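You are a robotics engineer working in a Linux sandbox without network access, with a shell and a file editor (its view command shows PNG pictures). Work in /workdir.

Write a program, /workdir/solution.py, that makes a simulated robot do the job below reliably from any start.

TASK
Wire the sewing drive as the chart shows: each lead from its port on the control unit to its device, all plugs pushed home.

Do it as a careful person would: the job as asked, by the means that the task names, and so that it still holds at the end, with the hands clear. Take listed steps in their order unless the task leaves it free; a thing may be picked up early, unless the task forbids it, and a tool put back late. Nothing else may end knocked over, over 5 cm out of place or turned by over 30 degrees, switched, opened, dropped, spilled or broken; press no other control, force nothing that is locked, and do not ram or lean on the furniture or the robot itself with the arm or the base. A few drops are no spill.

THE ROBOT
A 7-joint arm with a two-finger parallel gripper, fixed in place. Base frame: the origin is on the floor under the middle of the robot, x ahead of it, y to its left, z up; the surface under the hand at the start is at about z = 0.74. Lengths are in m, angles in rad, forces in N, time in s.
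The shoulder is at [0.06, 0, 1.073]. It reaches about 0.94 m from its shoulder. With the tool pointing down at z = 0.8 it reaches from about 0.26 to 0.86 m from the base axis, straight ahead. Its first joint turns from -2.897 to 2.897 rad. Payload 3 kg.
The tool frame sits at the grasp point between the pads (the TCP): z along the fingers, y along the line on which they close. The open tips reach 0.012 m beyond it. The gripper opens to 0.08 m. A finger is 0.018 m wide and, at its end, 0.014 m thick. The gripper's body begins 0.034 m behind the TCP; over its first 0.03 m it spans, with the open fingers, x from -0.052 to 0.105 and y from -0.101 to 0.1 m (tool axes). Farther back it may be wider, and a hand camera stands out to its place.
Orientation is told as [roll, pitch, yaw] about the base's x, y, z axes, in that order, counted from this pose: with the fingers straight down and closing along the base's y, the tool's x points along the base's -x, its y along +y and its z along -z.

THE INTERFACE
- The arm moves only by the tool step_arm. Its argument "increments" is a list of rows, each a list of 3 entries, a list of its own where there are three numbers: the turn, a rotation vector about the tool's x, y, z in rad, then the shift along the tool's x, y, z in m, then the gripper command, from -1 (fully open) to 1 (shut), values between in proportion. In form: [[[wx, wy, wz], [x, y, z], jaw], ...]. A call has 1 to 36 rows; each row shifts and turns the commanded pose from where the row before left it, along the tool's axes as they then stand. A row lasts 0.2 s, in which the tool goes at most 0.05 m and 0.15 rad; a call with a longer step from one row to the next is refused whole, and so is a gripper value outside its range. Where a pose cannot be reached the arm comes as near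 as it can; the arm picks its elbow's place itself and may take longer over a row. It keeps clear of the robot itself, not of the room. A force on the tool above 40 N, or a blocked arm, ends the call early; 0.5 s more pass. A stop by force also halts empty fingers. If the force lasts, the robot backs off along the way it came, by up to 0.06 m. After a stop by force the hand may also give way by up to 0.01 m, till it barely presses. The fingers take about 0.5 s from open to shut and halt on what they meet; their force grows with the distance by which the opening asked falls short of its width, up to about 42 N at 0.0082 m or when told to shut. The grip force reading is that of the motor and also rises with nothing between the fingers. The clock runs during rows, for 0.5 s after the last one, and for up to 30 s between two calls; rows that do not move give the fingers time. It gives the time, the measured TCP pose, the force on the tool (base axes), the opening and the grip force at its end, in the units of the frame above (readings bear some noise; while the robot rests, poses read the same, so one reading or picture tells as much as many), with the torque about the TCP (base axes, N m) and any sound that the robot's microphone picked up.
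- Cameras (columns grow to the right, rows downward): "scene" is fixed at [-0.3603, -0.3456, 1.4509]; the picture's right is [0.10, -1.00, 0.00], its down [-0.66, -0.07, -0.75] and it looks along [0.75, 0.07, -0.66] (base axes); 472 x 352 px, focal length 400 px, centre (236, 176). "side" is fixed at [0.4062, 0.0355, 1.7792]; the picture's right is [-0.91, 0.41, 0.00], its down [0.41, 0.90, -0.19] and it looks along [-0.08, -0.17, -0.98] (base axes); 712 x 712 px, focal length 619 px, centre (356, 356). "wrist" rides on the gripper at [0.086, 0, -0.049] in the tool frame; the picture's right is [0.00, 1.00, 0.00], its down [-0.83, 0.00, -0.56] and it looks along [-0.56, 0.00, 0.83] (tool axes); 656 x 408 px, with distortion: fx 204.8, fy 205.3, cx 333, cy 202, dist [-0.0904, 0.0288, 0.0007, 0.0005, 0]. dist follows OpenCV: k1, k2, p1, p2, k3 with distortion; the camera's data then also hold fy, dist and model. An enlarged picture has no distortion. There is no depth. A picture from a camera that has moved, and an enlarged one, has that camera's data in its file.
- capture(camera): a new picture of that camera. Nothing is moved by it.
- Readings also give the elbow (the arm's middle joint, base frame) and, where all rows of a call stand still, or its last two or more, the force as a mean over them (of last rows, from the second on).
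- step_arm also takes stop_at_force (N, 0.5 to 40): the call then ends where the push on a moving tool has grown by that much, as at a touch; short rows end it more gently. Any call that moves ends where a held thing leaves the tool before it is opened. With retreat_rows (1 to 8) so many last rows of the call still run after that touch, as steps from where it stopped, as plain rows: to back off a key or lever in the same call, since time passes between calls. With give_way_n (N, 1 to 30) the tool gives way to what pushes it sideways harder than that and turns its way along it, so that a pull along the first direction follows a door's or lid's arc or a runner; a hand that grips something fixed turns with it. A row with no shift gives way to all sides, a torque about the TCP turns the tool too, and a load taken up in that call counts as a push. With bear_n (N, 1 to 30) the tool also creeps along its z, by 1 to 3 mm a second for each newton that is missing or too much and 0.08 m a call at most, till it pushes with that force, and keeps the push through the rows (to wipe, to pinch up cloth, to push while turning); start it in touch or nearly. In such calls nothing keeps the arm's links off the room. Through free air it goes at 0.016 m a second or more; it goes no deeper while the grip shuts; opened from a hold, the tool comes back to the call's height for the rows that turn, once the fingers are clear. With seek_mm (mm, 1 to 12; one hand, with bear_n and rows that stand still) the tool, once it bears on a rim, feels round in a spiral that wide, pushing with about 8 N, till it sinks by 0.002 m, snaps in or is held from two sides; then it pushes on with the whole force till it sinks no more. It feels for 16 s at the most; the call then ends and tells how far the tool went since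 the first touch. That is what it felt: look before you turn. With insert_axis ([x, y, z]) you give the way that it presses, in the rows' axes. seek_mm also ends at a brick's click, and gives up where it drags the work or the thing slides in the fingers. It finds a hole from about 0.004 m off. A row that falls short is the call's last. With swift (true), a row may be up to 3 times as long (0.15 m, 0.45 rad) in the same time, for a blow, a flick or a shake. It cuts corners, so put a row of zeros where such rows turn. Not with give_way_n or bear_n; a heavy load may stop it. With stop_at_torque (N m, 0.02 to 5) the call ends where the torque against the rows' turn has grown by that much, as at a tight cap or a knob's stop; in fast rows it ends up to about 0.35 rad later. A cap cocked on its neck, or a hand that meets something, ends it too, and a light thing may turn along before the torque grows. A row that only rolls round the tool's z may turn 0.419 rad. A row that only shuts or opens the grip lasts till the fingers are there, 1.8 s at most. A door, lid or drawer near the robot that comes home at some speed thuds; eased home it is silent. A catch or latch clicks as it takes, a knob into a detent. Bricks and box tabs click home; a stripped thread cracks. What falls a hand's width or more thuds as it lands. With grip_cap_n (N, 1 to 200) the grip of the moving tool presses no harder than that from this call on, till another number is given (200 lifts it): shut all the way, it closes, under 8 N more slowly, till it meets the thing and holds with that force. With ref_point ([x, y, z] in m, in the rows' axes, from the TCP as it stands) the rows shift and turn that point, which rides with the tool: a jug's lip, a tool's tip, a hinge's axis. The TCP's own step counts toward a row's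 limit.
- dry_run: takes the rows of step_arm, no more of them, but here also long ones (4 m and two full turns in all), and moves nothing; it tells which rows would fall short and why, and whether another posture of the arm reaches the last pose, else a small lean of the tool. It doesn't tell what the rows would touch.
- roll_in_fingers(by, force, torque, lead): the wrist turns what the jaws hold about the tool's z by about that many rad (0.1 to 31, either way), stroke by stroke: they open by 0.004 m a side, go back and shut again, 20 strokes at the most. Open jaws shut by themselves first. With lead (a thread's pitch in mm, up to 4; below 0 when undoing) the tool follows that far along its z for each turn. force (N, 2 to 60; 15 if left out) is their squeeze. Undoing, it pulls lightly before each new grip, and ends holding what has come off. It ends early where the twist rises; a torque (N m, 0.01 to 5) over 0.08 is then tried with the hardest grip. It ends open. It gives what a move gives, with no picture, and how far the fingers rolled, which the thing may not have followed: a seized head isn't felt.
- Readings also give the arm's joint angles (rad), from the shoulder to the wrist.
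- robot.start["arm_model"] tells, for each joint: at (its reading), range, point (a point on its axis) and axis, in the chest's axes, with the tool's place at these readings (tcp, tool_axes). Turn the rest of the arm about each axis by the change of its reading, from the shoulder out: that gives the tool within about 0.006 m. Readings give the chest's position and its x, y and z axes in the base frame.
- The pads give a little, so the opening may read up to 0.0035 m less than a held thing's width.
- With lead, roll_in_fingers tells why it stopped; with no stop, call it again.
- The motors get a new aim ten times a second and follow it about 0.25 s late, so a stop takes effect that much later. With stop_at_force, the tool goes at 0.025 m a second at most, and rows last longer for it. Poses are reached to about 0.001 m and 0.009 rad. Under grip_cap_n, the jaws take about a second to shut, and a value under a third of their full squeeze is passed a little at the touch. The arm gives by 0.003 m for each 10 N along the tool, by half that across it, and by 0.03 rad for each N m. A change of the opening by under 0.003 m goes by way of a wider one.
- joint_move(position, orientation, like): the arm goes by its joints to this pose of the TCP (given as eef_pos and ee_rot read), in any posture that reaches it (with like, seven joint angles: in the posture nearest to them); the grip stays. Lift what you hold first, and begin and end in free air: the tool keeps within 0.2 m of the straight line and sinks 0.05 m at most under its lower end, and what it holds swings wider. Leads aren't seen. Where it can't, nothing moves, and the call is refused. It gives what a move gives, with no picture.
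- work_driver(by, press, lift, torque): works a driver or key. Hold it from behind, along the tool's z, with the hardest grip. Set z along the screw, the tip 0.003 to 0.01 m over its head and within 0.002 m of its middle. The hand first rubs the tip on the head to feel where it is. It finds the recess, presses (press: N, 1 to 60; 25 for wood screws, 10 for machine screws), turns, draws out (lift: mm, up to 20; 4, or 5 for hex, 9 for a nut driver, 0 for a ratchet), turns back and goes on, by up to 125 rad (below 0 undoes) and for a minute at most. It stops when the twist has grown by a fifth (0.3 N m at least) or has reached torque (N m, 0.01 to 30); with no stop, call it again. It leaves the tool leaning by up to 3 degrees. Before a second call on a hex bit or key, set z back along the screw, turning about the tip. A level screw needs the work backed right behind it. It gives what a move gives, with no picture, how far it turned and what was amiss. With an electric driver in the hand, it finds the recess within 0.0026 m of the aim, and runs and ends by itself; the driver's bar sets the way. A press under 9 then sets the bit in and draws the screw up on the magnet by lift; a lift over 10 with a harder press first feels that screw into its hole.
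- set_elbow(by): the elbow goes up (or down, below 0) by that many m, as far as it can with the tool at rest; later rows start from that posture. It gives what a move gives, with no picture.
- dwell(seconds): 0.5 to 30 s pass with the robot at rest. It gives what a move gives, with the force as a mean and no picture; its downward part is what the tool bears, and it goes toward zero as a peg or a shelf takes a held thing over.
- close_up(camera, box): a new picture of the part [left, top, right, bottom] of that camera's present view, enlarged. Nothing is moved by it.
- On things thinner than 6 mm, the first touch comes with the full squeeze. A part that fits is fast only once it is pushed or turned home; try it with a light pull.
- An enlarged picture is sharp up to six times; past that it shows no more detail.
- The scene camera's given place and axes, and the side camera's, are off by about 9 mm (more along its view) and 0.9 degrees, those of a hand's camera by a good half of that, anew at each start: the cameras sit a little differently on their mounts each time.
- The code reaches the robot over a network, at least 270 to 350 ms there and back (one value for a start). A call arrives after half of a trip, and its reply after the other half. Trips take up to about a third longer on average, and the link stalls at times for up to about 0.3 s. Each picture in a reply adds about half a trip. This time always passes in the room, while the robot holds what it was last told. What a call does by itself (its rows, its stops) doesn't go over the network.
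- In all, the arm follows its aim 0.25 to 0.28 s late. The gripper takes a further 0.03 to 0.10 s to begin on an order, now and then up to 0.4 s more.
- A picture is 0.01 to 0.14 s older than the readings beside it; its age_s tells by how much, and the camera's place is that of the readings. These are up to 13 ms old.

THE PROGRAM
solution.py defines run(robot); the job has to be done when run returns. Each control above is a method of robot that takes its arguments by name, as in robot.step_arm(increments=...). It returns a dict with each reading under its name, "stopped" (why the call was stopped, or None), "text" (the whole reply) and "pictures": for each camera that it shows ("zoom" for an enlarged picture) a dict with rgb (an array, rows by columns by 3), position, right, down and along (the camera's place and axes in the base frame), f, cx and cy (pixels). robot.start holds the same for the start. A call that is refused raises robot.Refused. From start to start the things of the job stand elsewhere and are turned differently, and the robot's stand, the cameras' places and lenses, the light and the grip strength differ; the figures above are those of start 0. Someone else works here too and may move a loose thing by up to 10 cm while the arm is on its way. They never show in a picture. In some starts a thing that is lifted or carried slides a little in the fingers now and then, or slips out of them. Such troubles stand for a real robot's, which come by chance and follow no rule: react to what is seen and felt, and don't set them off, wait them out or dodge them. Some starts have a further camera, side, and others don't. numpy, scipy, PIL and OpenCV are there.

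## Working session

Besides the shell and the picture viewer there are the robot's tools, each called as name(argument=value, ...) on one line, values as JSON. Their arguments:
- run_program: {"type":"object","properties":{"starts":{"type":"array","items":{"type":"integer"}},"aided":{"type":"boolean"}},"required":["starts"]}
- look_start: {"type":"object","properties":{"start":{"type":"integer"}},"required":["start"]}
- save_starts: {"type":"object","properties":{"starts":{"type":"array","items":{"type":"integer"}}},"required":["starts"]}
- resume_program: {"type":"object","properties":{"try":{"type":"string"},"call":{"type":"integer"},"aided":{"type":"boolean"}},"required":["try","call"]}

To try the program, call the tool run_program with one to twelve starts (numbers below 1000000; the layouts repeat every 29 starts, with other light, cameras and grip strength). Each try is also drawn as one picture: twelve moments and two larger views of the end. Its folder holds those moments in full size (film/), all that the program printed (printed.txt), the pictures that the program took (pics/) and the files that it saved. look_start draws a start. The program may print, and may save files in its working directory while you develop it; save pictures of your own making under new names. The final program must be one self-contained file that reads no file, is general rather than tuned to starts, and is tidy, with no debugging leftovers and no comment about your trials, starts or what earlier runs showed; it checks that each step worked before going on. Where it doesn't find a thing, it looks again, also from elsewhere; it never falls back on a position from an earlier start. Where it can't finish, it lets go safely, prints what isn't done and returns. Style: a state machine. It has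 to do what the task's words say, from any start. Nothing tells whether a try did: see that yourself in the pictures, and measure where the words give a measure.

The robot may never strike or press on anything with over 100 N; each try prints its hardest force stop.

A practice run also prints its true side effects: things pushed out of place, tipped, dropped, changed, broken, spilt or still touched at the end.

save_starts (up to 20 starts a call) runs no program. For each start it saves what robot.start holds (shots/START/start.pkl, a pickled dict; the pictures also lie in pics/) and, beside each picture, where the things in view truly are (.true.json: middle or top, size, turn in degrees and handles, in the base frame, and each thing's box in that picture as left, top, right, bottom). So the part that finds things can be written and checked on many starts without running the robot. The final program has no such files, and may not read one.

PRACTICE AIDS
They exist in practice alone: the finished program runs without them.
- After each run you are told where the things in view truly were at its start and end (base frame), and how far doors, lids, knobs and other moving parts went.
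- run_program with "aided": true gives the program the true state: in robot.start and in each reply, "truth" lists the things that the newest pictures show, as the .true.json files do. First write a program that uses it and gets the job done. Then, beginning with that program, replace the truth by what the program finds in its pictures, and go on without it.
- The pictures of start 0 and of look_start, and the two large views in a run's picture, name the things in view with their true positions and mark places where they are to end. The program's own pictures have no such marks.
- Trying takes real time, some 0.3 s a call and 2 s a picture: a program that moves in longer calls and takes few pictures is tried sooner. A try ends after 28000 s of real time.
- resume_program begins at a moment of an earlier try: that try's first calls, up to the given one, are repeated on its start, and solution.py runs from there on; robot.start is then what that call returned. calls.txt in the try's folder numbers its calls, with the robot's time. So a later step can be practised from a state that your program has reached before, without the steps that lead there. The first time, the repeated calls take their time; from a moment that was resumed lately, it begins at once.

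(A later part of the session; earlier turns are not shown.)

```bash
cd /workdir && ls && wc -l src/* && cat mk.sh && cat src/a_geometry.py src/b_arm.py
```

```text
base.py
body.py
dev.py
lg.sh
lib.py
m2.py
m3.py
m4.py
mk.sh
mont.py
pics
runs
sheet.py
shots
solution.py
src
start0
t1.py
t2.py
t3.py
t4.py
t5.py
t6.py
t7.py
t8.py
v
  142 src/a_geometry.py
  158 src/b_arm.py
  137 src/c_sockets.py
  130 src/d_plugs.py
  154 src/e_leads.py
  125 src/f_plans.py
  384 src/g_job.py
   54 src/z_dev1.py
  125 src/z_dev2.py
  179 src/z_dev3.py
   11 src/z_dev4.py
   35 src/z_dev5.py
   15 src/z_dev6.py
  101 src/z_prims.py
   26 src/z_spy.py
 1776 total
cat src/[a-y]_*.py > lib.py
if [ -n "$1" ]; then cat lib.py src/z_spy.py src/$1 > solution.py; else cp lib.py solution.py; fi
import collections
import enum
import heapq
import itertools

import cv2
import numpy as np
from scipy import ndimage, sparse
from scipy.optimize import least_squares
from scipy.sparse.csgraph import dijkstra
from scipy.spatial import cKDTree
from scipy.spatial.transform import Rotation, Slerp

# ---------------------------------------------------------------- the job

# The wiring chart: colour of the lead -> (port on the control unit, device).
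CHART = {"green": ("A", "treadle"), "yellow": ("B", "lamp"),
         "red": ("C", "motor"), "blue": ("D", "lift")}
PORTS = ("A", "B", "C", "D")
ROW = ("treadle", "motor") + PORTS + ("lamp", "lift")   # sockets from left to right
FLAT_LEADS = ("green", "red")                           # flat tips; the others are round

# Sizes of the parts (m).
NOMINAL_TABLE_Z = 0.74
SOCKET_HEIGHT = 0.036
PORT_PITCH = 0.044
PLATE_HALF = np.array([0.012, 0.010])
PLUG_HALF = np.array([0.016, 0.0085, 0.008])            # the plug's body: length, width, height
PLUG_ROUNDING = 0.002
CONE_LENGTH = 0.010
TIP_LENGTH = {"green": 0.013, "red": 0.013, "yellow": 0.010, "blue": 0.010}
CABLE_LENGTH = 0.30
CABLE_RADIUS = 0.002

# How far a plug may be from where it is expected: along, across, up (m), then roll, pitch, yaw (rad).
LYING = np.array([0.01, 0.01, 0.0005, 0.02, 0.02, 0.3])
HELD = np.array([0.004, 0.001, 0.004, 0.01, 0.2, 0.01])
SEATED = np.array([0.005, 0.001, 0.001, 0.05, 0.05, 0.05])

# The leads' colours as (log red/green, log blue/green), relative to the bench top.
CHROMA = {"green": (-0.66, -0.31), "yellow": (0.13, -1.02), "red": (0.86, 0.03), "blue": (-0.52, 0.72)}
COLOURS = tuple(CHROMA)

# The wrist camera's nominal place and axes (right, down, along) in the tool frame.
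MOUNT_P = np.array([0.0859, 0.0, -0.0488])
MOUNT_R = np.array([[0.0, -0.8269, -0.5624], [1.0, 0.0, 0.0], [0.0, -0.5624, 0.8269]])

UP = np.array([0.0, 0.0, 1.0])
POINTING_DOWN = np.diag([-1.0, 1.0, -1.0])


class Trouble(Exception):
    """A step did not work."""


# ---------------------------------------------------------------- geometry

def turn(vector):
    return Rotation.from_rotvec(vector).as_matrix()


def turn_vector(matrix):
    return Rotation.from_matrix(matrix).as_rotvec()


def attitude(yaw, pitch=0.0, roll=0.0):
    """Axes (ahead, left, up) of a thing heading along yaw, its nose raised by pitch."""
    return Rotation.from_euler("ZYX", [yaw, -pitch, roll]).as_matrix()


def tool_axes(yaw, pitch=0.0, roll=0.0):
    """Tool axes with the camera behind, the fingers leaning ahead by pitch."""
    return attitude(yaw, 0.0, roll) @ attitude(0.0, pitch) @ POINTING_DOWN


def heading(yaw):
    return np.array([np.cos(yaw), np.sin(yaw), 0.0])


def bearing(vector):
    return float(np.arctan2(vector[1], vector[0]))


def wrap(angle):
    return (angle + np.pi) % (2 * np.pi) - np.pi


def norm(vector, axis=-1):
    return np.linalg.norm(vector, axis=axis)


class View:
    """A picture without distortion, with the camera's pose corrected by the calibration."""

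    def __init__(self, picture, correction=np.zeros(6)):
        self.rgb = np.asarray(picture["rgb"])
        self.f = float(picture["f"])
        self.centre = np.array([picture["cx"], picture["cy"]]) - 0.5
        self.given_p = np.array(picture["position"], float)
        given = np.array([picture["right"], picture["down"], picture["along"]], float).T
        self.given_axes = Rotation.from_matrix(given).as_matrix()
        self.correct(correction)

    def correct(self, correction):
        self.p = self.given_p + self.given_axes @ correction[:3]
        self.axes = self.given_axes @ turn(correction[3:6])

    def tool_pose(self):
        axes = self.given_axes @ MOUNT_R.T
        return self.given_p - axes @ MOUNT_P, axes

    def project(self, points):
        local = (points - self.p) @ self.axes
        return local[..., :2] / np.maximum(local[..., 2:], 1e-4) * self.f + self.centre

    def rays(self, pixels):
        flat = (np.asarray(pixels, float) - self.centre) / self.f
        return flat @ self.axes[:, :2].T + self.axes[:, 2]

    def on_level(self, pixels, z):
        rays = self.rays(pixels)
        return self.p + rays * ((z - self.p[2]) / np.minimum(rays[..., 2:], -1e-3))

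    def shows(self, pixels, margin=0):
        size = np.array(self.rgb.shape[1::-1])
        return np.all((pixels >= margin) & (pixels <= size - 1 - margin), axis=-1)


def sample(image, pixels):
    """Bilinear samples of an image at a two-dimensional array of pixels."""
    pixels = pixels.astype(np.float32)
    return cv2.remap(image, pixels[..., 0], pixels[..., 1], cv2.INTER_LINEAR,
                     borderMode=cv2.BORDER_REPLICATE)


def peak(profile):
    """Place of a profile's maximum, finer than its samples."""
    k = int(np.clip(np.argmax(profile), 1, len(profile) - 2))
    before, top, after = profile[k - 1:k + 2]
    curve = before - 2 * top + after
    return k + (np.clip(0.5 * (before - after) / curve, -1, 1) if curve < 0 else 0.0)


# ---------------------------------------------------------------- the arm

SHOULDER = np.array([0.06, 0.0, 1.073])
WRIST = np.array([0.088, 0.21])             # the wrist lies this far behind and above the TCP
TIGHTEST_FOLD, EASY_FOLD = 0.222, 0.265     # from the shoulder to the wrist
TWIST_MIDDLE, TWIST_RANGE = 0.8, 2.6        # the last joint's turn


def twist_of(p, axes):
    """The tool's heading counted from the arm's own."""
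    return wrap(bearing(-axes[:, 0]) - bearing(p - SHOULDER) - TWIST_MIDDLE) + TWIST_MIDDLE


def lean_and_fold(p):
    """Near the robot the wrist leans outward to unfold the arm; at the bench top it stays upright."""
    leans = np.linspace(0, np.clip(6 * (p[2] - NOMINAL_TABLE_Z - 0.014), 0.0, 0.3), 16)
    cos, sin = np.cos(leans), np.sin(leans)
    folds = np.hypot(norm((p - SHOULDER)[:2]) + WRIST @ [-cos, sin], p[2] - SHOULDER[2] + WRIST @ [sin, cos])
    best = np.argmax(np.minimum(folds, EASY_FOLD))
    return leans[best], folds[best]


def in_reach(p, axes):
    return lean_and_fold(p)[1] > TIGHTEST_FOLD and abs(twist_of(p, axes) - TWIST_MIDDLE) < TWIST_RANGE


def eased(p, axes):
    """The pose with the lean that the arm needs there."""
    return p, turn(lean_and_fold(p)[0] * heading(bearing(p - SHOULDER) + np.pi / 2)) @ axes


def halfway(start, end):
    """The pose between two, turned the way round that the last joint allows."""
    p = (start[0] + end[0]) / 2
    return eased(p, tool_axes(bearing(p - SHOULDER) + (twist_of(*start) + twist_of(*end)) / 2))


class Arm:
    """Cartesian moves, the gripper and the wrist camera."""

    def __init__(self, robot):
        self.robot = robot
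        self.jaw = -1.0
        self.correction = np.zeros(6)
        self.lens = robot.start["pictures"]["wrist"]
        self._read(robot.start)

    def _read(self, reply):
        self.p = np.array(reply["eef_pos"], float)
        self.axes = Rotation.from_euler("xyz", reply["ee_rot"]).as_matrix() @ POINTING_DOWN
        self.joints = np.array(reply["joint angles"], float)
        self.force = np.array(reply["force"], float)
        self.width = float(reply["width"])
        text = reply.get("text", "")
        self.halted = bool(reply.get("stopped")) or "stopped in row" in text or "out of reach" in text
        self.clicked = any(line.startswith("heard") and ("snap" in line or "click" in line)
                           for line in text.splitlines())

    def _rows(self, poses, step, turn_step):
        """Rows for step_arm that slow down at the end."""
        rows, p, axes = [], self.p, self.axes
        for next_p, next_axes in poses:
            spin = turn_vector(axes.T @ next_axes)
            count = max(1, int(np.ceil(max(norm(next_p - p) / step, norm(spin) / turn_step))))
            for _ in range(count):
                rows.append([(spin / count).tolist(), (axes.T @ (next_p - p) / count).tolist(), self.jaw])
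                axes = axes @ turn(spin / count)
            p = next_p
        spin, shift, _ = rows.pop()
        shares = (0.55, 0.3, 0.15) if norm(shift) > 0.003 else (1.0,)
        return rows + [[np.multiply(spin, share).tolist(), np.multiply(shift, share).tolist(), self.jaw]
                       for share in shares]

    def attempt(self, poses, step=0.04, turn_step=0.12, **options):
        """Go through (position, axes) poses on straight lines. True if the last one was reached."""
        rows = self._rows(poses, step, turn_step)
        for first in range(0, len(rows), 36):
            self._read(self.robot.step_arm(increments=rows[first:first + 36], **options))
            if self.halted:
                return False
        p, axes = poses[-1]
        return norm(self.p - p) < 0.008 and norm(turn_vector(self.axes.T @ axes)) < 0.05

    def follow(self, poses, **options):
        if not self.attempt(poses, **options):
            raise Trouble("a move was cut short")

    def go(self, p, axes=None, **options):
        self.follow([(p, self.axes if axes is None else axes)], **options)

    def lower(self, p, axes, tolerance):
        """Come down to a pose in ever shorter moves, since each may miss its aim a little."""
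        for _ in range(6):
            above = self.p[2] - p[2]
            if above < tolerance or not self.attempt([(p + (above > 0.002) * above / 4 * UP, axes)],
                                                     step=0.002, stop_at_force=3):
                break
        if self.p[2] - p[2] > 0.0025:
            raise Trouble("something lies under the fingers")

    def rise(self, height):
        return self.attempt([eased(self.p + height * UP, tool_axes(bearing(-self.axes[:, 0])))], step=0.025)

    def glide(self, poses, step=0.03):
        """Follow the poses with speed changes spread over a second, so that a hanging lead barely swings."""
        places = np.array([self.p] + [p for p, _ in poses])
        turns = Rotation.from_matrix([self.axes] + [axes for _, axes in poses])
        lengths = np.maximum(norm(np.diff(places, axis=0)) / step, (turns[:-1].inv() * turns[1:]).magnitude() / 0.12)
        marks = np.r_[0.0, np.cumsum(lengths + 1e-6)]
        times = np.pad(np.linspace(0, marks[-1], int(marks[-1]) + 2), (3, 4), mode="edge")
        places = np.column_stack([np.interp(times, marks, values) for values in places.T])
        turns = Slerp(marks, turns)(times)
        self.follow([(places[k:k + 5].mean(0), turns[k:k + 5].mean().as_matrix()) for k in range(len(times) - 4)],
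                    step=0.049, turn_step=0.149)

    def feel(self, direction):
        """Bear on along a direction and feel round for a hole."""
        self._read(self.robot.step_arm(increments=[[[0, 0, 0], [0, 0, 0], self.jaw]] * 10, bear_n=12, seek_mm=3,
                                       insert_axis=(direction @ self.axes).tolist()))

    def take_posture(self, p, axes):
        """Joint move, in free air, to the posture with the elbow up."""
        angles = Rotation.from_matrix(axes @ POINTING_DOWN).as_euler("xyz")
        like = [bearing(p - SHOULDER), -0.3, 0.0, 2.5, 0.0, 0.95, -twist_of(p, axes)]
        self._read(self.robot.joint_move(position=p.tolist(), orientation=angles.tolist(), like=like))
        if norm(self.p - p) > 0.01:
            raise Trouble("a move was cut short")

    def plan_opening(self, width):
        """The fingers go to this opening during the next move."""
        self.jaw = float(np.clip(1.0 - width / 0.04, -1.0, 1.0))

    def set_opening(self, width, **options):
        self.plan_opening(width)
        self._read(self.robot.step_arm(increments=[[[0, 0, 0], [0, 0, 0], self.jaw]] * 2, **options))

    def aim_camera(self, place, axes):
        self.go(place - axes @ MOUNT_P, axes)

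    def look(self, points):
        """An enlarged wrist picture that frames these points."""
        camera_axes = self.axes @ MOUNT_R
        camera_p = self.p + self.axes @ MOUNT_P + camera_axes @ self.correction[:3]
        local = (np.reshape(points, (-1, 3)) - camera_p) @ camera_axes @ turn(self.correction[3:])
        flat = local[:, :2] / np.maximum(local[:, 2:], 0.01)
        r2 = np.minimum(np.sum(flat ** 2, axis=1, keepdims=True), 4.0)
        k1, k2 = self.lens["dist"][:2]
        pixels = flat * (1 + k1 * r2 + k2 * r2 ** 2) * self.lens["f"] + [self.lens["cx"], self.lens["cy"]]
        size = np.array(self.lens["rgb"].shape[1::-1], float)
        pixels = np.clip(pixels, 0, size)
        half = size / 2 * np.clip(np.max(np.ptp(pixels, axis=0) / size), 1 / 6, 1.0)
        middle = np.clip((pixels.min(0) + pixels.max(0)) / 2, half, size - half)
        box = np.r_[middle - half, middle + half].round().astype(int).tolist()
        view = View(self.robot.close_up(camera="wrist", box=box)["pictures"]["zoom"], self.correction)
        self.p, self.axes = view.tool_pose()
        return view
```

```bash
cd /workdir && cat src/f_plans.py src/g_job.py
```

```text
# ---------------------------------------------------------------- choosing grips and places

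# Room that the hand keeps out of, on the bench: front, right end, left end, top.
KEEP_OUT = np.array([[0.0, -0.31, 0.31, 0.072],     # the control unit and the devices
                     [0.03, 0.13, 0.22, 0.095],     # the motor
                     [0.036, -0.23, -0.15, 0.145],  # the lamp's neck
                     [-0.16, -1.0, -0.36, 0.03],    # the work beside the drive
                     [0.0, -1.0, -0.36, 0.062],
                     [-1.0, 0.49, 1.0, 1.0]])       # beyond the bench's left end
BENCH_FRONT = -0.25

# Points on the fingers, the gripper's body and the camera, in the tool frame.
HAND = np.array([(x, y, z) for xs, half, z in (((-0.009, 0.009), 0.03, 0.012), ((-0.02, 0.02), 0.1, -0.034),
                                               ((-0.032, 0.032), 0.104, -0.06), ((-0.054,), 0.02, -0.059),
                                               ((0.096, 0.118), 0.015, -0.042))
                 for x in xs for y in np.linspace(-half, half, 9)])

PINCH_HEIGHT = 0.013
GRIP_HEIGHT = 0.017
GRIP_PITCH = 0.1

# Leads are laid side by side, their bends on one line, in the order of their devices.
BEND_LINE = -0.215
LAID_HALF_WIDTH = 0.06
BEND_RADIUS = 0.055
SLOTS = dict(zip(sorted(CHART, key=lambda colour: ROW.index(CHART[colour][1])), (0.275, 0.08, -0.11, -0.265)))
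SPOTS = tuple(SLOTS.values()) + (0.405, 0.34, 0.175, 0.0, -0.05, -0.19)

Handle = collections.namedtuple("Handle", "place yaw offset")


def hand_is_clear(bench, p, axes, margin=0.003):
    ahead, left, up = bench.local(p + HAND @ axes.T).T[..., None]
    front, right_end, left_end, top = (KEEP_OUT + margin * np.array([-1, -1, 1, 1])).T
    return not np.any((ahead > front) & (left > right_end) & (left < left_end) & (up < top))


def crowding(places, middle, yaw, half_size):
    """How many of the places lie in a rectangle."""
    return int(np.all(np.abs((places - middle) @ attitude(yaw)[:2, :2]) < half_size, axis=1).sum())


def choose_handle(bench, lead, crowd, missed):
    """Where to pinch a lead's cable: near its middle, in reach, with room for the fingers. May be None."""
    choices = []
    for k in range(4, len(lead.line) - 4):
        handle = Handle(lead.line[k], bearing(lead.line[k + 4] - lead.line[k - 4]), lead.offsets[k])
        pose = bench.world(*handle.place, PINCH_HEIGHT), tool_axes(bench.yaw + handle.yaw)
        if abs(handle.offset) < 0.12 and in_reach(*pose) and hand_is_clear(bench, *pose):
            in_the_way = crowding(crowd, handle.place, handle.yaw, [0.012, 0.025])
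            overhang = max(0.0, BENCH_FRONT - handle.place[0])
            misses = sum(norm(handle.place - place) < 0.025 for place in missed)
            choices.append((abs(handle.offset) + 0.02 * np.sqrt(in_the_way) + overhang + 0.04 * misses, k, handle))
    return min(choices)[2] if choices else None


def choose_grip(bench, plug, crowd):
    """The tool pose that takes a lying plug with the hand clear of all else, or None."""
    p = plug.world([-0.002, 0, 0]) * [1, 1, 0] + (bench.z + GRIP_HEIGHT) * UP
    for skew in (0.0, 0.15, -0.15, 0.3, -0.3):
        axes = tool_axes(plug.yaw + skew, GRIP_PITCH)
        if (in_reach(p, axes) and hand_is_clear(bench, p, axes)
                and crowding(crowd, bench.local(p)[:2], plug.yaw + skew - bench.yaw, [0.01, 0.024]) < 5):
            return p, axes
    return None


def lifting_path(bench, lead, handle):
    """Tool poses that raise a pinched lead till it hangs over its plugs, without dragging them."""
    towards = np.minimum(lead.ends.mean(0), [-0.04, max(SPOTS)]) - handle.place
    stretch = 1 + abs(handle.offset) / 0.22
    return [eased(bench.world(*(handle.place + share * towards), height * stretch), tool_axes(bench.yaw + handle.yaw))
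            for share, height in ((0.1, 0.07), (0.3, 0.14), (0.6, 0.19), (0.8, 0.26))]


def laying_path(bench, spot, offset):
    """Tool poses that set a hanging lead's plugs down and draw the cable back, so that they lie flat."""
    arc = np.clip(offset / BEND_RADIUS, -np.pi / 2, np.pi / 2)
    rest = np.array([BEND_LINE + BEND_RADIUS * (1 - np.cos(arc) - abs(arc)) + abs(offset),
                     spot + BEND_RADIUS * np.sin(arc)])
    twist = -np.clip(9.3 * offset, -0.9, 0.9)
    poses = []
    for ahead, height, hang in ((0.125, 0.26, 1), (0.119, 0.19, 1), (0.068, 0.15, 0.6), (0.026, 0.08, 0.2),
                                (0.01, 0.05, 0.1), (0.0, 0.025, 0)):
        place = rest + attitude(twist)[:2, :2] @ [ahead + 0.3 * hang * abs(offset), -0.7 * hang * offset]
        poses.append(eased(bench.world(place[0], min(place[1], max(SPOTS)), height + hang * abs(offset)),
                           tool_axes(bench.yaw + np.pi / 2 + twist)))
    return [pose for pose in poses if in_reach(*pose)]


def plan_carries(leads, ready, movable, taken):
    """The cheapest series of (lead, spot) that leaves each lead ready in its slot, or None.

    A carry costs more if the lead lies under another, or is laid over one or over a taken span."""
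    spans = [(lead.places[:, 1].min(), lead.places[:, 1].max()) for lead in leads]
    unmoved = np.inf

    def left_to_do(layout):
        return sum(spot != SLOTS[lead.colour] and not (spot == unmoved and lead in ready)
                   for lead, spot in zip(leads, layout))

    def price(layout, k, goal):
        cost, others = 1.0, list(taken)
        for j, spot in enumerate(layout):
            if j != k:
                others.append(spans[j] if spot == unmoved else (spot - LAID_HALF_WIDTH, spot + LAID_HALF_WIDTH))
                cost += 4 * (spot == layout[k] == unmoved and leads[k].lies_under(leads[j]))
        return cost + 60 * sum(max(0.0, min(high, goal + LAID_HALF_WIDTH) - max(low, goal - LAID_HALF_WIDTH))
                               for low, high in others)

    queue, seen = [(0, 0.0, (unmoved,) * len(leads), ())], set()
    while queue:
        _, cost, layout, carries = heapq.heappop(queue)
        if not left_to_do(layout):
            return [(leads[k], spot) for k, spot in carries]
        if layout not in seen:
            seen.add(layout)
            for k, goal in itertools.product(range(len(leads)), SPOTS):
                after = layout[:k] + (goal,) + layout[k + 1:]
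                if leads[k] in movable and after not in seen:
                    total = cost + price(layout, k, goal)
                    heapq.heappush(queue, (total + left_to_do(after), total, after, carries + ((k, goal),)))
    return None


# ---------------------------------------------------------------- the state machine

MAX_STEPS = 300
MAX_TROUBLES = 4


class State(enum.Enum):
    FIND_PORTS = enum.auto()
    CALIBRATE = enum.auto()
    FIND_DEVICES = enum.auto()
    SURVEY = enum.auto()
    CHOOSE = enum.auto()
    PINCH_CABLE = enum.auto()
    CARRY_LEAD = enum.auto()
    GRASP_PLUG = enum.auto()
    ALIGN_PLUG = enum.auto()
    ENTER_SOCKET = enum.auto()
    PUSH_HOME = enum.auto()
    CHECK_PLUG = enum.auto()
    INSPECT = enum.auto()
    RECOVER = enum.auto()
    DONE = enum.auto()


class Job:
    """Each state is the method of the same name: it does its step, checks it and names the next state."""

    def __init__(self, robot):
        self.robot, self.arm = robot, Arm(robot)
        self.sockets, self.views, self.bench = {}, [], None
        self.seated = {}            # socket -> the plug that was seen home in it
        self.leads = {}             # colour -> the lead as last surveyed
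        self.awkward = set()        # colours of leads whose plugs could not be taken as they lie
        self.missed = []            # places where pinching a cable has failed
        self.lead = self.handle = self.spot = None
        self.plug = self.target = self.held = None
        self.troubles = 0

    def run(self):
        state = State.FIND_PORTS
        for _ in range(MAX_STEPS):
            state = self.step(state)
            if state is State.DONE or self.troubles > MAX_TROUBLES:
                break
        self.finish()

    def step(self, state):
        try:
            return getattr(self, state.name.lower())()
        except (Trouble, self.robot.Refused) as trouble:
            print("%s: %s" % (state.name, trouble))
            self.troubles += 1
            return State.RECOVER

    # ------------------------------------------------------------ finding the sockets

    def find_ports(self):
        arm, z = self.arm, NOMINAL_TABLE_Z + SOCKET_HEIGHT
        towards = guess_direction(self.robot.start["pictures"]["scene"])
        for swing, turned, out in ((0, 0, 0.40), (0, 0, 0.33), (0.3, 0.3, 0.38), (-0.3, -0.3, 0.38),
                                   (0.3, 0.8, 0.33), (-0.3, -0.8, 0.33)):
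            yaw = towards + turned
            place = out * heading(towards + swing) + (z + 0.225) * UP
            try:
                arm.take_posture(place, tool_axes(yaw))
            except self.robot.Refused:
                continue
            middle = place * [1, 1, 0] + 0.12 * heading(yaw) + z * UP
            view = arm.look([middle + attitude(yaw) @ [ahead, left, 0]
                             for ahead in (-0.1, 0.1) for left in (-0.22, 0.22)])
            self.sockets = find_ports(find_plates(view, z))
            if self.sockets:
                return State.CALIBRATE
        raise Trouble("the control unit was not found")

    def control_unit(self):
        return Socket(np.mean([self.sockets[name].p for name in PORTS], axis=0), self.sockets["A"].yaw)

    def visit(self, target, points, azimuth, elevation, distance, pitch, roll):
        """A picture of the points with the camera at this direction and distance from the target."""
        yaw = self.sockets["A"].yaw + azimuth
        self.arm.aim_camera(target - distance * attitude(yaw, -elevation)[:, 0], tool_axes(yaw, pitch, roll))
        return self.arm.look(points)

    def refine(self, reach):
        """Fit the camera and the sockets to all views. Returns how often each socket was seen well."""
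        sightings = [(view, name, measure_plate(view, self.sockets[name], reach))
                     for view, names in self.views for name in names]
        sightings = [sighting for sighting in sightings if sighting[2] is not None]
        if len(sightings) < 8:
            return collections.Counter()
        self.arm.correction, self.sockets, errors = adjust(sightings, self.sockets, self.arm.correction)
        return collections.Counter(name for (_, name, _), error in zip(sightings, errors) if error < 1.5)

    def calibrate(self):
        """See the ports from several sides, which also tells how the camera sits on the hand."""
        self.views = []
        target = self.control_unit().p
        corners = [self.sockets[name].corners(1.8) for name in PORTS]
        for stand in ((0.45, 0.85, 0.175, 0.1, 0.3), (0.2, 0.97, 0.16, -0.15, -0.25), (0, 0.75, 0.17, 0.15, 0),
                      (-0.45, 0.85, 0.175, 0.1, -0.3), (-0.2, 0.97, 0.16, -0.15, 0.25)):
            self.views.append((self.visit(target, corners, *stand), PORTS))
        self.refine(0.012)
        if sum(self.refine(0.003).values()) < 12:
            raise Trouble("the ports were not seen clearly")
        return State.FIND_DEVICES

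    def find_devices(self):
        """Two devices stand in line on either side of the control unit."""
        unit = self.control_unit()
        frame = attitude(unit.yaw)
        for names, side in ((ROW[:2], 1), (ROW[-2:], -1)):
            span = unit.on_face(side * np.array([0.12, 0.32]), np.array([-0.03, 0.03]))
            for stand in ((0, 0.85, 0.17, 0, 0), (0.2 * side, 0.75, 0.17, 0.1, 0), (0, 0.95, 0.2, -0.1, 0)):
                view = self.visit(span.mean(0), span, *stand)
                plates = (np.reshape(find_plates(view, unit.p[2]), (-1, 3)) - unit.p) @ frame
                plates = plates[(np.abs(plates[:, 0]) < 0.03) & (side * plates[:, 1] > 0.1)]
                if len(plates) != len(names):
                    continue
                for name, plate in zip(names, plates[np.argsort(-plates[:, 1])]):
                    self.sockets[name] = Socket(unit.p + frame @ plate, unit.yaw)
                self.views.append((view, names))
                seen = self.refine(0.003)
                if all(seen[name] for name in names):
                    break
            else:
                raise Trouble("the sockets of %s and %s were not found" % names)
        self.bench = Bench(self.sockets)
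        self.arm.rise(0.08)
        return State.SURVEY

    # ------------------------------------------------------------ deciding what comes next

    def survey(self):
        """Look down on the whole bench; if a lead is missed, look again from elsewhere."""
        arm, bench = self.arm, self.bench
        (near, right), (far, left) = SURVEYED
        for side in (0.05, -0.1, 0.2):
            axes = tool_axes(bench.yaw, -0.35)
            arm.take_posture(bench.world(-0.14, side, 0.42) - axes @ MOUNT_P, axes)
            views = [arm.look([bench.world(ahead, across) for ahead in (near, far) for across in span])
                     for span in ((right, side + 0.02), (side - 0.02, left))]
            if bench.colour is None:
                bench.learn_colour(views[0])
            plan = Overhead(views, bench, self.seated.values())
            self.leads = {colour: Lead(plan, bench, colour) for colour in COLOURS}
            if all(len(lead.line) or not self.open_sockets(colour) for colour, lead in self.leads.items()):
                break
        return State.CHOOSE

    def open_sockets(self, colour):
        """The lead's sockets that are still empty, the device first."""
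        return [name for name in CHART[colour][::-1] if name not in self.seated]

    def crowd(self, lead):
        """Places taken up by everything but this lead."""
        return np.vstack([other.places for other in self.leads.values() if other is not lead]
                         + [self.bench.local(plug.box())[:, :2] for plug in self.seated.values()])

    def is_ready(self, lead):
        """The lead lies free in its slot, and both plugs can be taken."""
        bench, plugs = self.bench, lead.plugs
        return (lead.colour not in self.awkward and len(plugs) == 2 and norm(plugs[0].p - plugs[1].p) > 0.036
                and abs(lead.line[:, 1].mean() - SLOTS[lead.colour]) < 0.045
                and not any(lead.lies_under(other) for other in self.leads.values())
                and all(abs(wrap(plug.yaw - bench.yaw)) < 1.2 and choose_grip(bench, plug, self.crowd(lead))
                        for plug in plugs))

    def choose(self):
        """Finish a lead that is half connected; else sort the loose ones; else begin on the innermost."""
        for colour, lead in self.leads.items():
            if len(self.open_sockets(colour)) == 1:
                if not lead.plugs or not choose_grip(self.bench, lead.plugs[0], self.crowd(lead)):
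                    raise Trouble("the free %s plug cannot be taken" % colour)
                self.lead, self.plug, self.target = lead, lead.plugs[0], self.open_sockets(colour)[0]
                return State.GRASP_PLUG
        if len(self.seated) == len(ROW):
            return State.INSPECT
        loose = [lead for colour, lead in self.leads.items() if self.open_sockets(colour) and len(lead.line)]
        if not loose:
            raise Trouble("a lead is not to be seen")
        handles = {lead: choose_handle(self.bench, lead, self.crowd(lead), self.missed) for lead in loose}
        taken = [sorted(self.bench.local(self.sockets[name].p)[1] for name in CHART[colour])
                 for colour in COLOURS if not self.open_sockets(colour)]
        carries = plan_carries(loose, [lead for lead in loose if self.is_ready(lead)],
                               [lead for lead in loose if handles[lead]], taken)
        if carries is None:
            raise Trouble("a lead is out of reach")
        if carries:
            self.lead, self.spot = carries[0]
            self.handle = handles[self.lead]
            return State.PINCH_CABLE
        self.lead = min(loose, key=lambda lead: abs(SLOTS[lead.colour]))
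        port, self.target = CHART[self.lead.colour]
        self.plug = self.lead.plugs[0 if ROW.index(self.target) < ROW.index(port) else 1]
        return State.GRASP_PLUG

    # ------------------------------------------------------------ sorting the leads

    def pinch_cable(self):
        arm, bench, lead, handle = self.arm, self.bench, self.lead, self.handle
        p, axes = bench.world(*handle.place), tool_axes(bench.yaw + handle.yaw)
        self.missed.append(handle.place)
        arm.take_posture(*eased(p + 0.17 * UP, axes))
        arm.plan_opening(0.018)
        arm.go(*eased(p + 0.06 * UP, axes))
        view = arm.look([p + side * axes[:, 1] for side in (-0.03, 0.03)] + list(bench.world(*lead.line.T))
                        + [plug.p for plug in lead.plugs])
        p = find_cable(view, bench, lead, p, bench.yaw + handle.yaw)
        if p is None:
            raise Trouble("the %s lead is no longer where it was" % lead.colour)
        sag = 0.003 if handle.place[0] < BENCH_FRONT - 0.028 else 0.0
        arm.go(*eased(p + 0.032 * UP, axes), step=0.015)
        arm.lower(p + (PINCH_HEIGHT - sag) * UP, axes, 0.0006)
        arm.set_opening(0.0, grip_cap_n=15)
        if not 0.4 * CABLE_RADIUS < arm.width / 2 < 1.2 * CABLE_RADIUS:
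            raise Trouble("the %s cable was missed" % lead.colour)
        self.missed.clear()
        return State.CARRY_LEAD

    def carry_lead(self):
        arm = self.arm
        lifting = lifting_path(self.bench, self.lead, self.handle)
        laying = laying_path(self.bench, self.spot, self.handle.offset)
        arm.glide(lifting, step=0.025)
        arm.glide([halfway(lifting[-1], laying[0]), laying[0]])
        arm.glide(laying[1:], step=0.02)
        arm.set_opening(0.022)
        arm.rise(0.14)
        self.awkward.discard(self.lead.colour)
        return State.SURVEY

    # ------------------------------------------------------------ plugging in

    def grasp_plug(self):
        arm, bench, crowd = self.arm, self.bench, self.crowd(self.lead)
        p, axes = choose_grip(bench, self.plug, crowd)
        arm.take_posture(*eased(p + 0.15 * UP, axes))
        arm.plan_opening(0.03)
        arm.go(*eased(p + 0.045 * UP, axes))
        plug, met = fit_plug(arm.look(self.plug.box(0.012)), bench, self.plug, LYING, 0.004)
        grip = choose_grip(bench, plug, crowd)
        if met < 0.5 or grip is None:
            raise Trouble("the %s plug is no longer where it was" % plug.colour)
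        p, axes = grip
        arm.go(p + 0.016 * UP, axes, step=0.015)
        self.awkward.add(plug.colour)
        arm.lower(p, axes, 0.0015)
        arm.set_opening(0.0, grip_cap_n=200)
        if not 0.0155 < arm.width < 0.018:
            raise Trouble("the %s plug was missed or lies on its side" % plug.colour)
        self.awkward.discard(plug.colour)
        self.held = Plug(plug.colour, (plug.p - arm.p) @ arm.axes * [1, 0, 1], tool_axes(0.0, GRIP_PITCH).T)
        return State.ALIGN_PLUG

    def plug_at(self, name, gap):
        """A socket's plug with its body this far before the plate."""
        colour = next(colour for colour, ends in CHART.items() if name in ends)
        return Plug(colour, self.sockets[name].p - (PLUG_HALF[0] + gap) * self.bench.axes[:, 0], self.bench.axes)

    def tool_at(self, gap):
        """The tool pose that holds the plug in line with its socket at this gap."""
        plug = self.plug_at(self.target, gap)
        axes = plug.axes @ self.held.axes.T
        return plug.p - axes @ self.held.p, axes

    def held_plug(self):
        return Plug(self.held.colour, self.arm.p + self.arm.axes @ self.held.p, self.arm.axes @ self.held.axes)

    def gap(self):
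        return (self.plug_at(self.target, 0.0).p - self.held_plug().p) @ self.bench.axes[:, 0]

    def look_at_held(self):
        """See how the plug sits in the fingers."""
        arm = self.arm

        def in_sight(points):
            x, y, _ = ((points - arm.p) @ arm.axes).T
            return (np.abs(y) < 0.0065) | (x > 0.010)

        view = arm.look(self.held_plug().box(0.008))
        for reach in (0.003, 0.008):
            plug, met = fit_plug(view, self.bench, self.held_plug(), HELD, reach, in_sight)
            if met > 0.6:
                self.held = Plug(plug.colour, (plug.p - arm.p) @ arm.axes, arm.axes.T @ plug.axes)
                return plug
        raise Trouble("the plug is not seen clearly in the fingers")

    def align_plug(self):
        """Carry the plug before its socket and correct by sight till its tip is in line."""
        arm, tip = self.arm, TIP_LENGTH[self.held.colour]
        p, axes = self.tool_at(0.06)
        raised = arm.p * [1, 1, 0] + (p[2] + 0.022) * UP
        arm.follow([(raised, arm.axes), (p + 0.022 * UP, axes), self.tool_at(tip + 0.012)], step=0.02)
        for _ in range(5):
            plug = self.look_at_held()
            error = (plug.world([PLUG_HALF[0] + tip, 0, 0]) - self.sockets[self.target].p) @ self.bench.axes
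            if error[0] > -0.005 and norm(error[1:]) < 0.0004:
                break
            if not hand_is_clear(self.bench, *self.tool_at(0.0), margin=0.0):
                raise Trouble("the plug has slid too far in the fingers")
            arm.go(*self.tool_at(tip + 0.003), step=0.005)
        return State.ENTER_SOCKET

    def enter_socket(self):
        """Push gently till the tip is in; if it meets the rim, feel for the hole."""
        arm, tip = self.arm, TIP_LENGTH[self.held.colour]
        arm.attempt([self.tool_at(tip - 0.005)], step=0.001, stop_at_force=8)
        if self.gap() > tip - 0.003:
            arm.feel(self.bench.axes[:, 0])
        if self.gap() > tip - 0.003:
            raise Trouble("the %s plug does not enter %s" % (self.held.colour, self.target))
        return State.PUSH_HOME

    def push_home(self):
        arm = self.arm
        arm.attempt([(arm.p + (self.gap() + 0.004) * self.bench.axes[:, 0], arm.axes)], step=0.002, stop_at_force=20)
        arm.set_opening(0.026)
        self.held = None
        arm.go(arm.p + 0.04 * UP, step=0.02)
        return State.CHECK_PLUG

    def look_at_socket(self, name):
        """The plug that sticks in a socket, or None, and whether it is home."""
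        home = self.plug_at(name, 0.0)
        view = self.arm.look(home.box(0.015))
        for gap in (0.0, 0.006):
            plug, met = fit_plug(view, self.bench, self.plug_at(name, gap), SEATED, 0.004)
            out, *aside = (home.p - plug.p) @ home.axes
            if met > 0.5 and norm(aside) < 0.002:
                return plug, out < 0.001
        return None, False

    def check_plug(self):
        plug, home = self.look_at_socket(self.target)
        if not home:
            raise Trouble("the plug is not home in %s" % self.target)
        self.seated[self.target] = plug
        self.arm.go(self.arm.p + 0.1 * UP - 0.04 * self.bench.axes[:, 0])
        return State.SURVEY

    def inspect(self):
        """Look at every socket once more."""
        arm = self.arm
        arm.plan_opening(0.08)
        for name in ROW:
            arm.go(self.sockets[name].p + 0.09 * UP - 0.025 * self.bench.axes[:, 0], tool_axes(self.bench.yaw))
            if not self.look_at_socket(name)[1]:
                del self.seated[name]
                raise Trouble("the plug is no longer home in %s" % name)
        return State.DONE

    # ------------------------------------------------------------ when a step has failed

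    def let_go(self):
        """Set down whatever is in the fingers, away from the sockets, and raise the hand."""
        arm, bench = self.arm, self.bench
        if bench is not None:
            ahead, left, up = bench.local(arm.p)
            if arm.jaw > 0.99 and arm.width > CABLE_RADIUS and up > GRIP_HEIGHT + 0.005:
                ahead = min(ahead, -0.08) if self.held else BEND_LINE
                arm.attempt([(bench.world(ahead, left, up), arm.axes)], step=0.01)
                arm.attempt([eased(bench.world(ahead, left, 0.022), tool_axes(bearing(-arm.axes[:, 0])))],
                            step=0.005, stop_at_force=8)
        arm.set_opening(max(0.026, arm.width))
        self.held = None
        if arm.p[2] < NOMINAL_TABLE_Z + 0.17:
            arm.rise(NOMINAL_TABLE_Z + 0.18 - arm.p[2])

    def recover(self):
        self.let_go()
        return State.FIND_PORTS if self.bench is None else State.SURVEY

    def finish(self):
        self.let_go()
        for colour in COLOURS:
            for name in self.open_sockets(colour):
                print("Not done: the %s lead is not plugged into %s." % (colour, name))


def run(robot):
    Job(robot).run()
```

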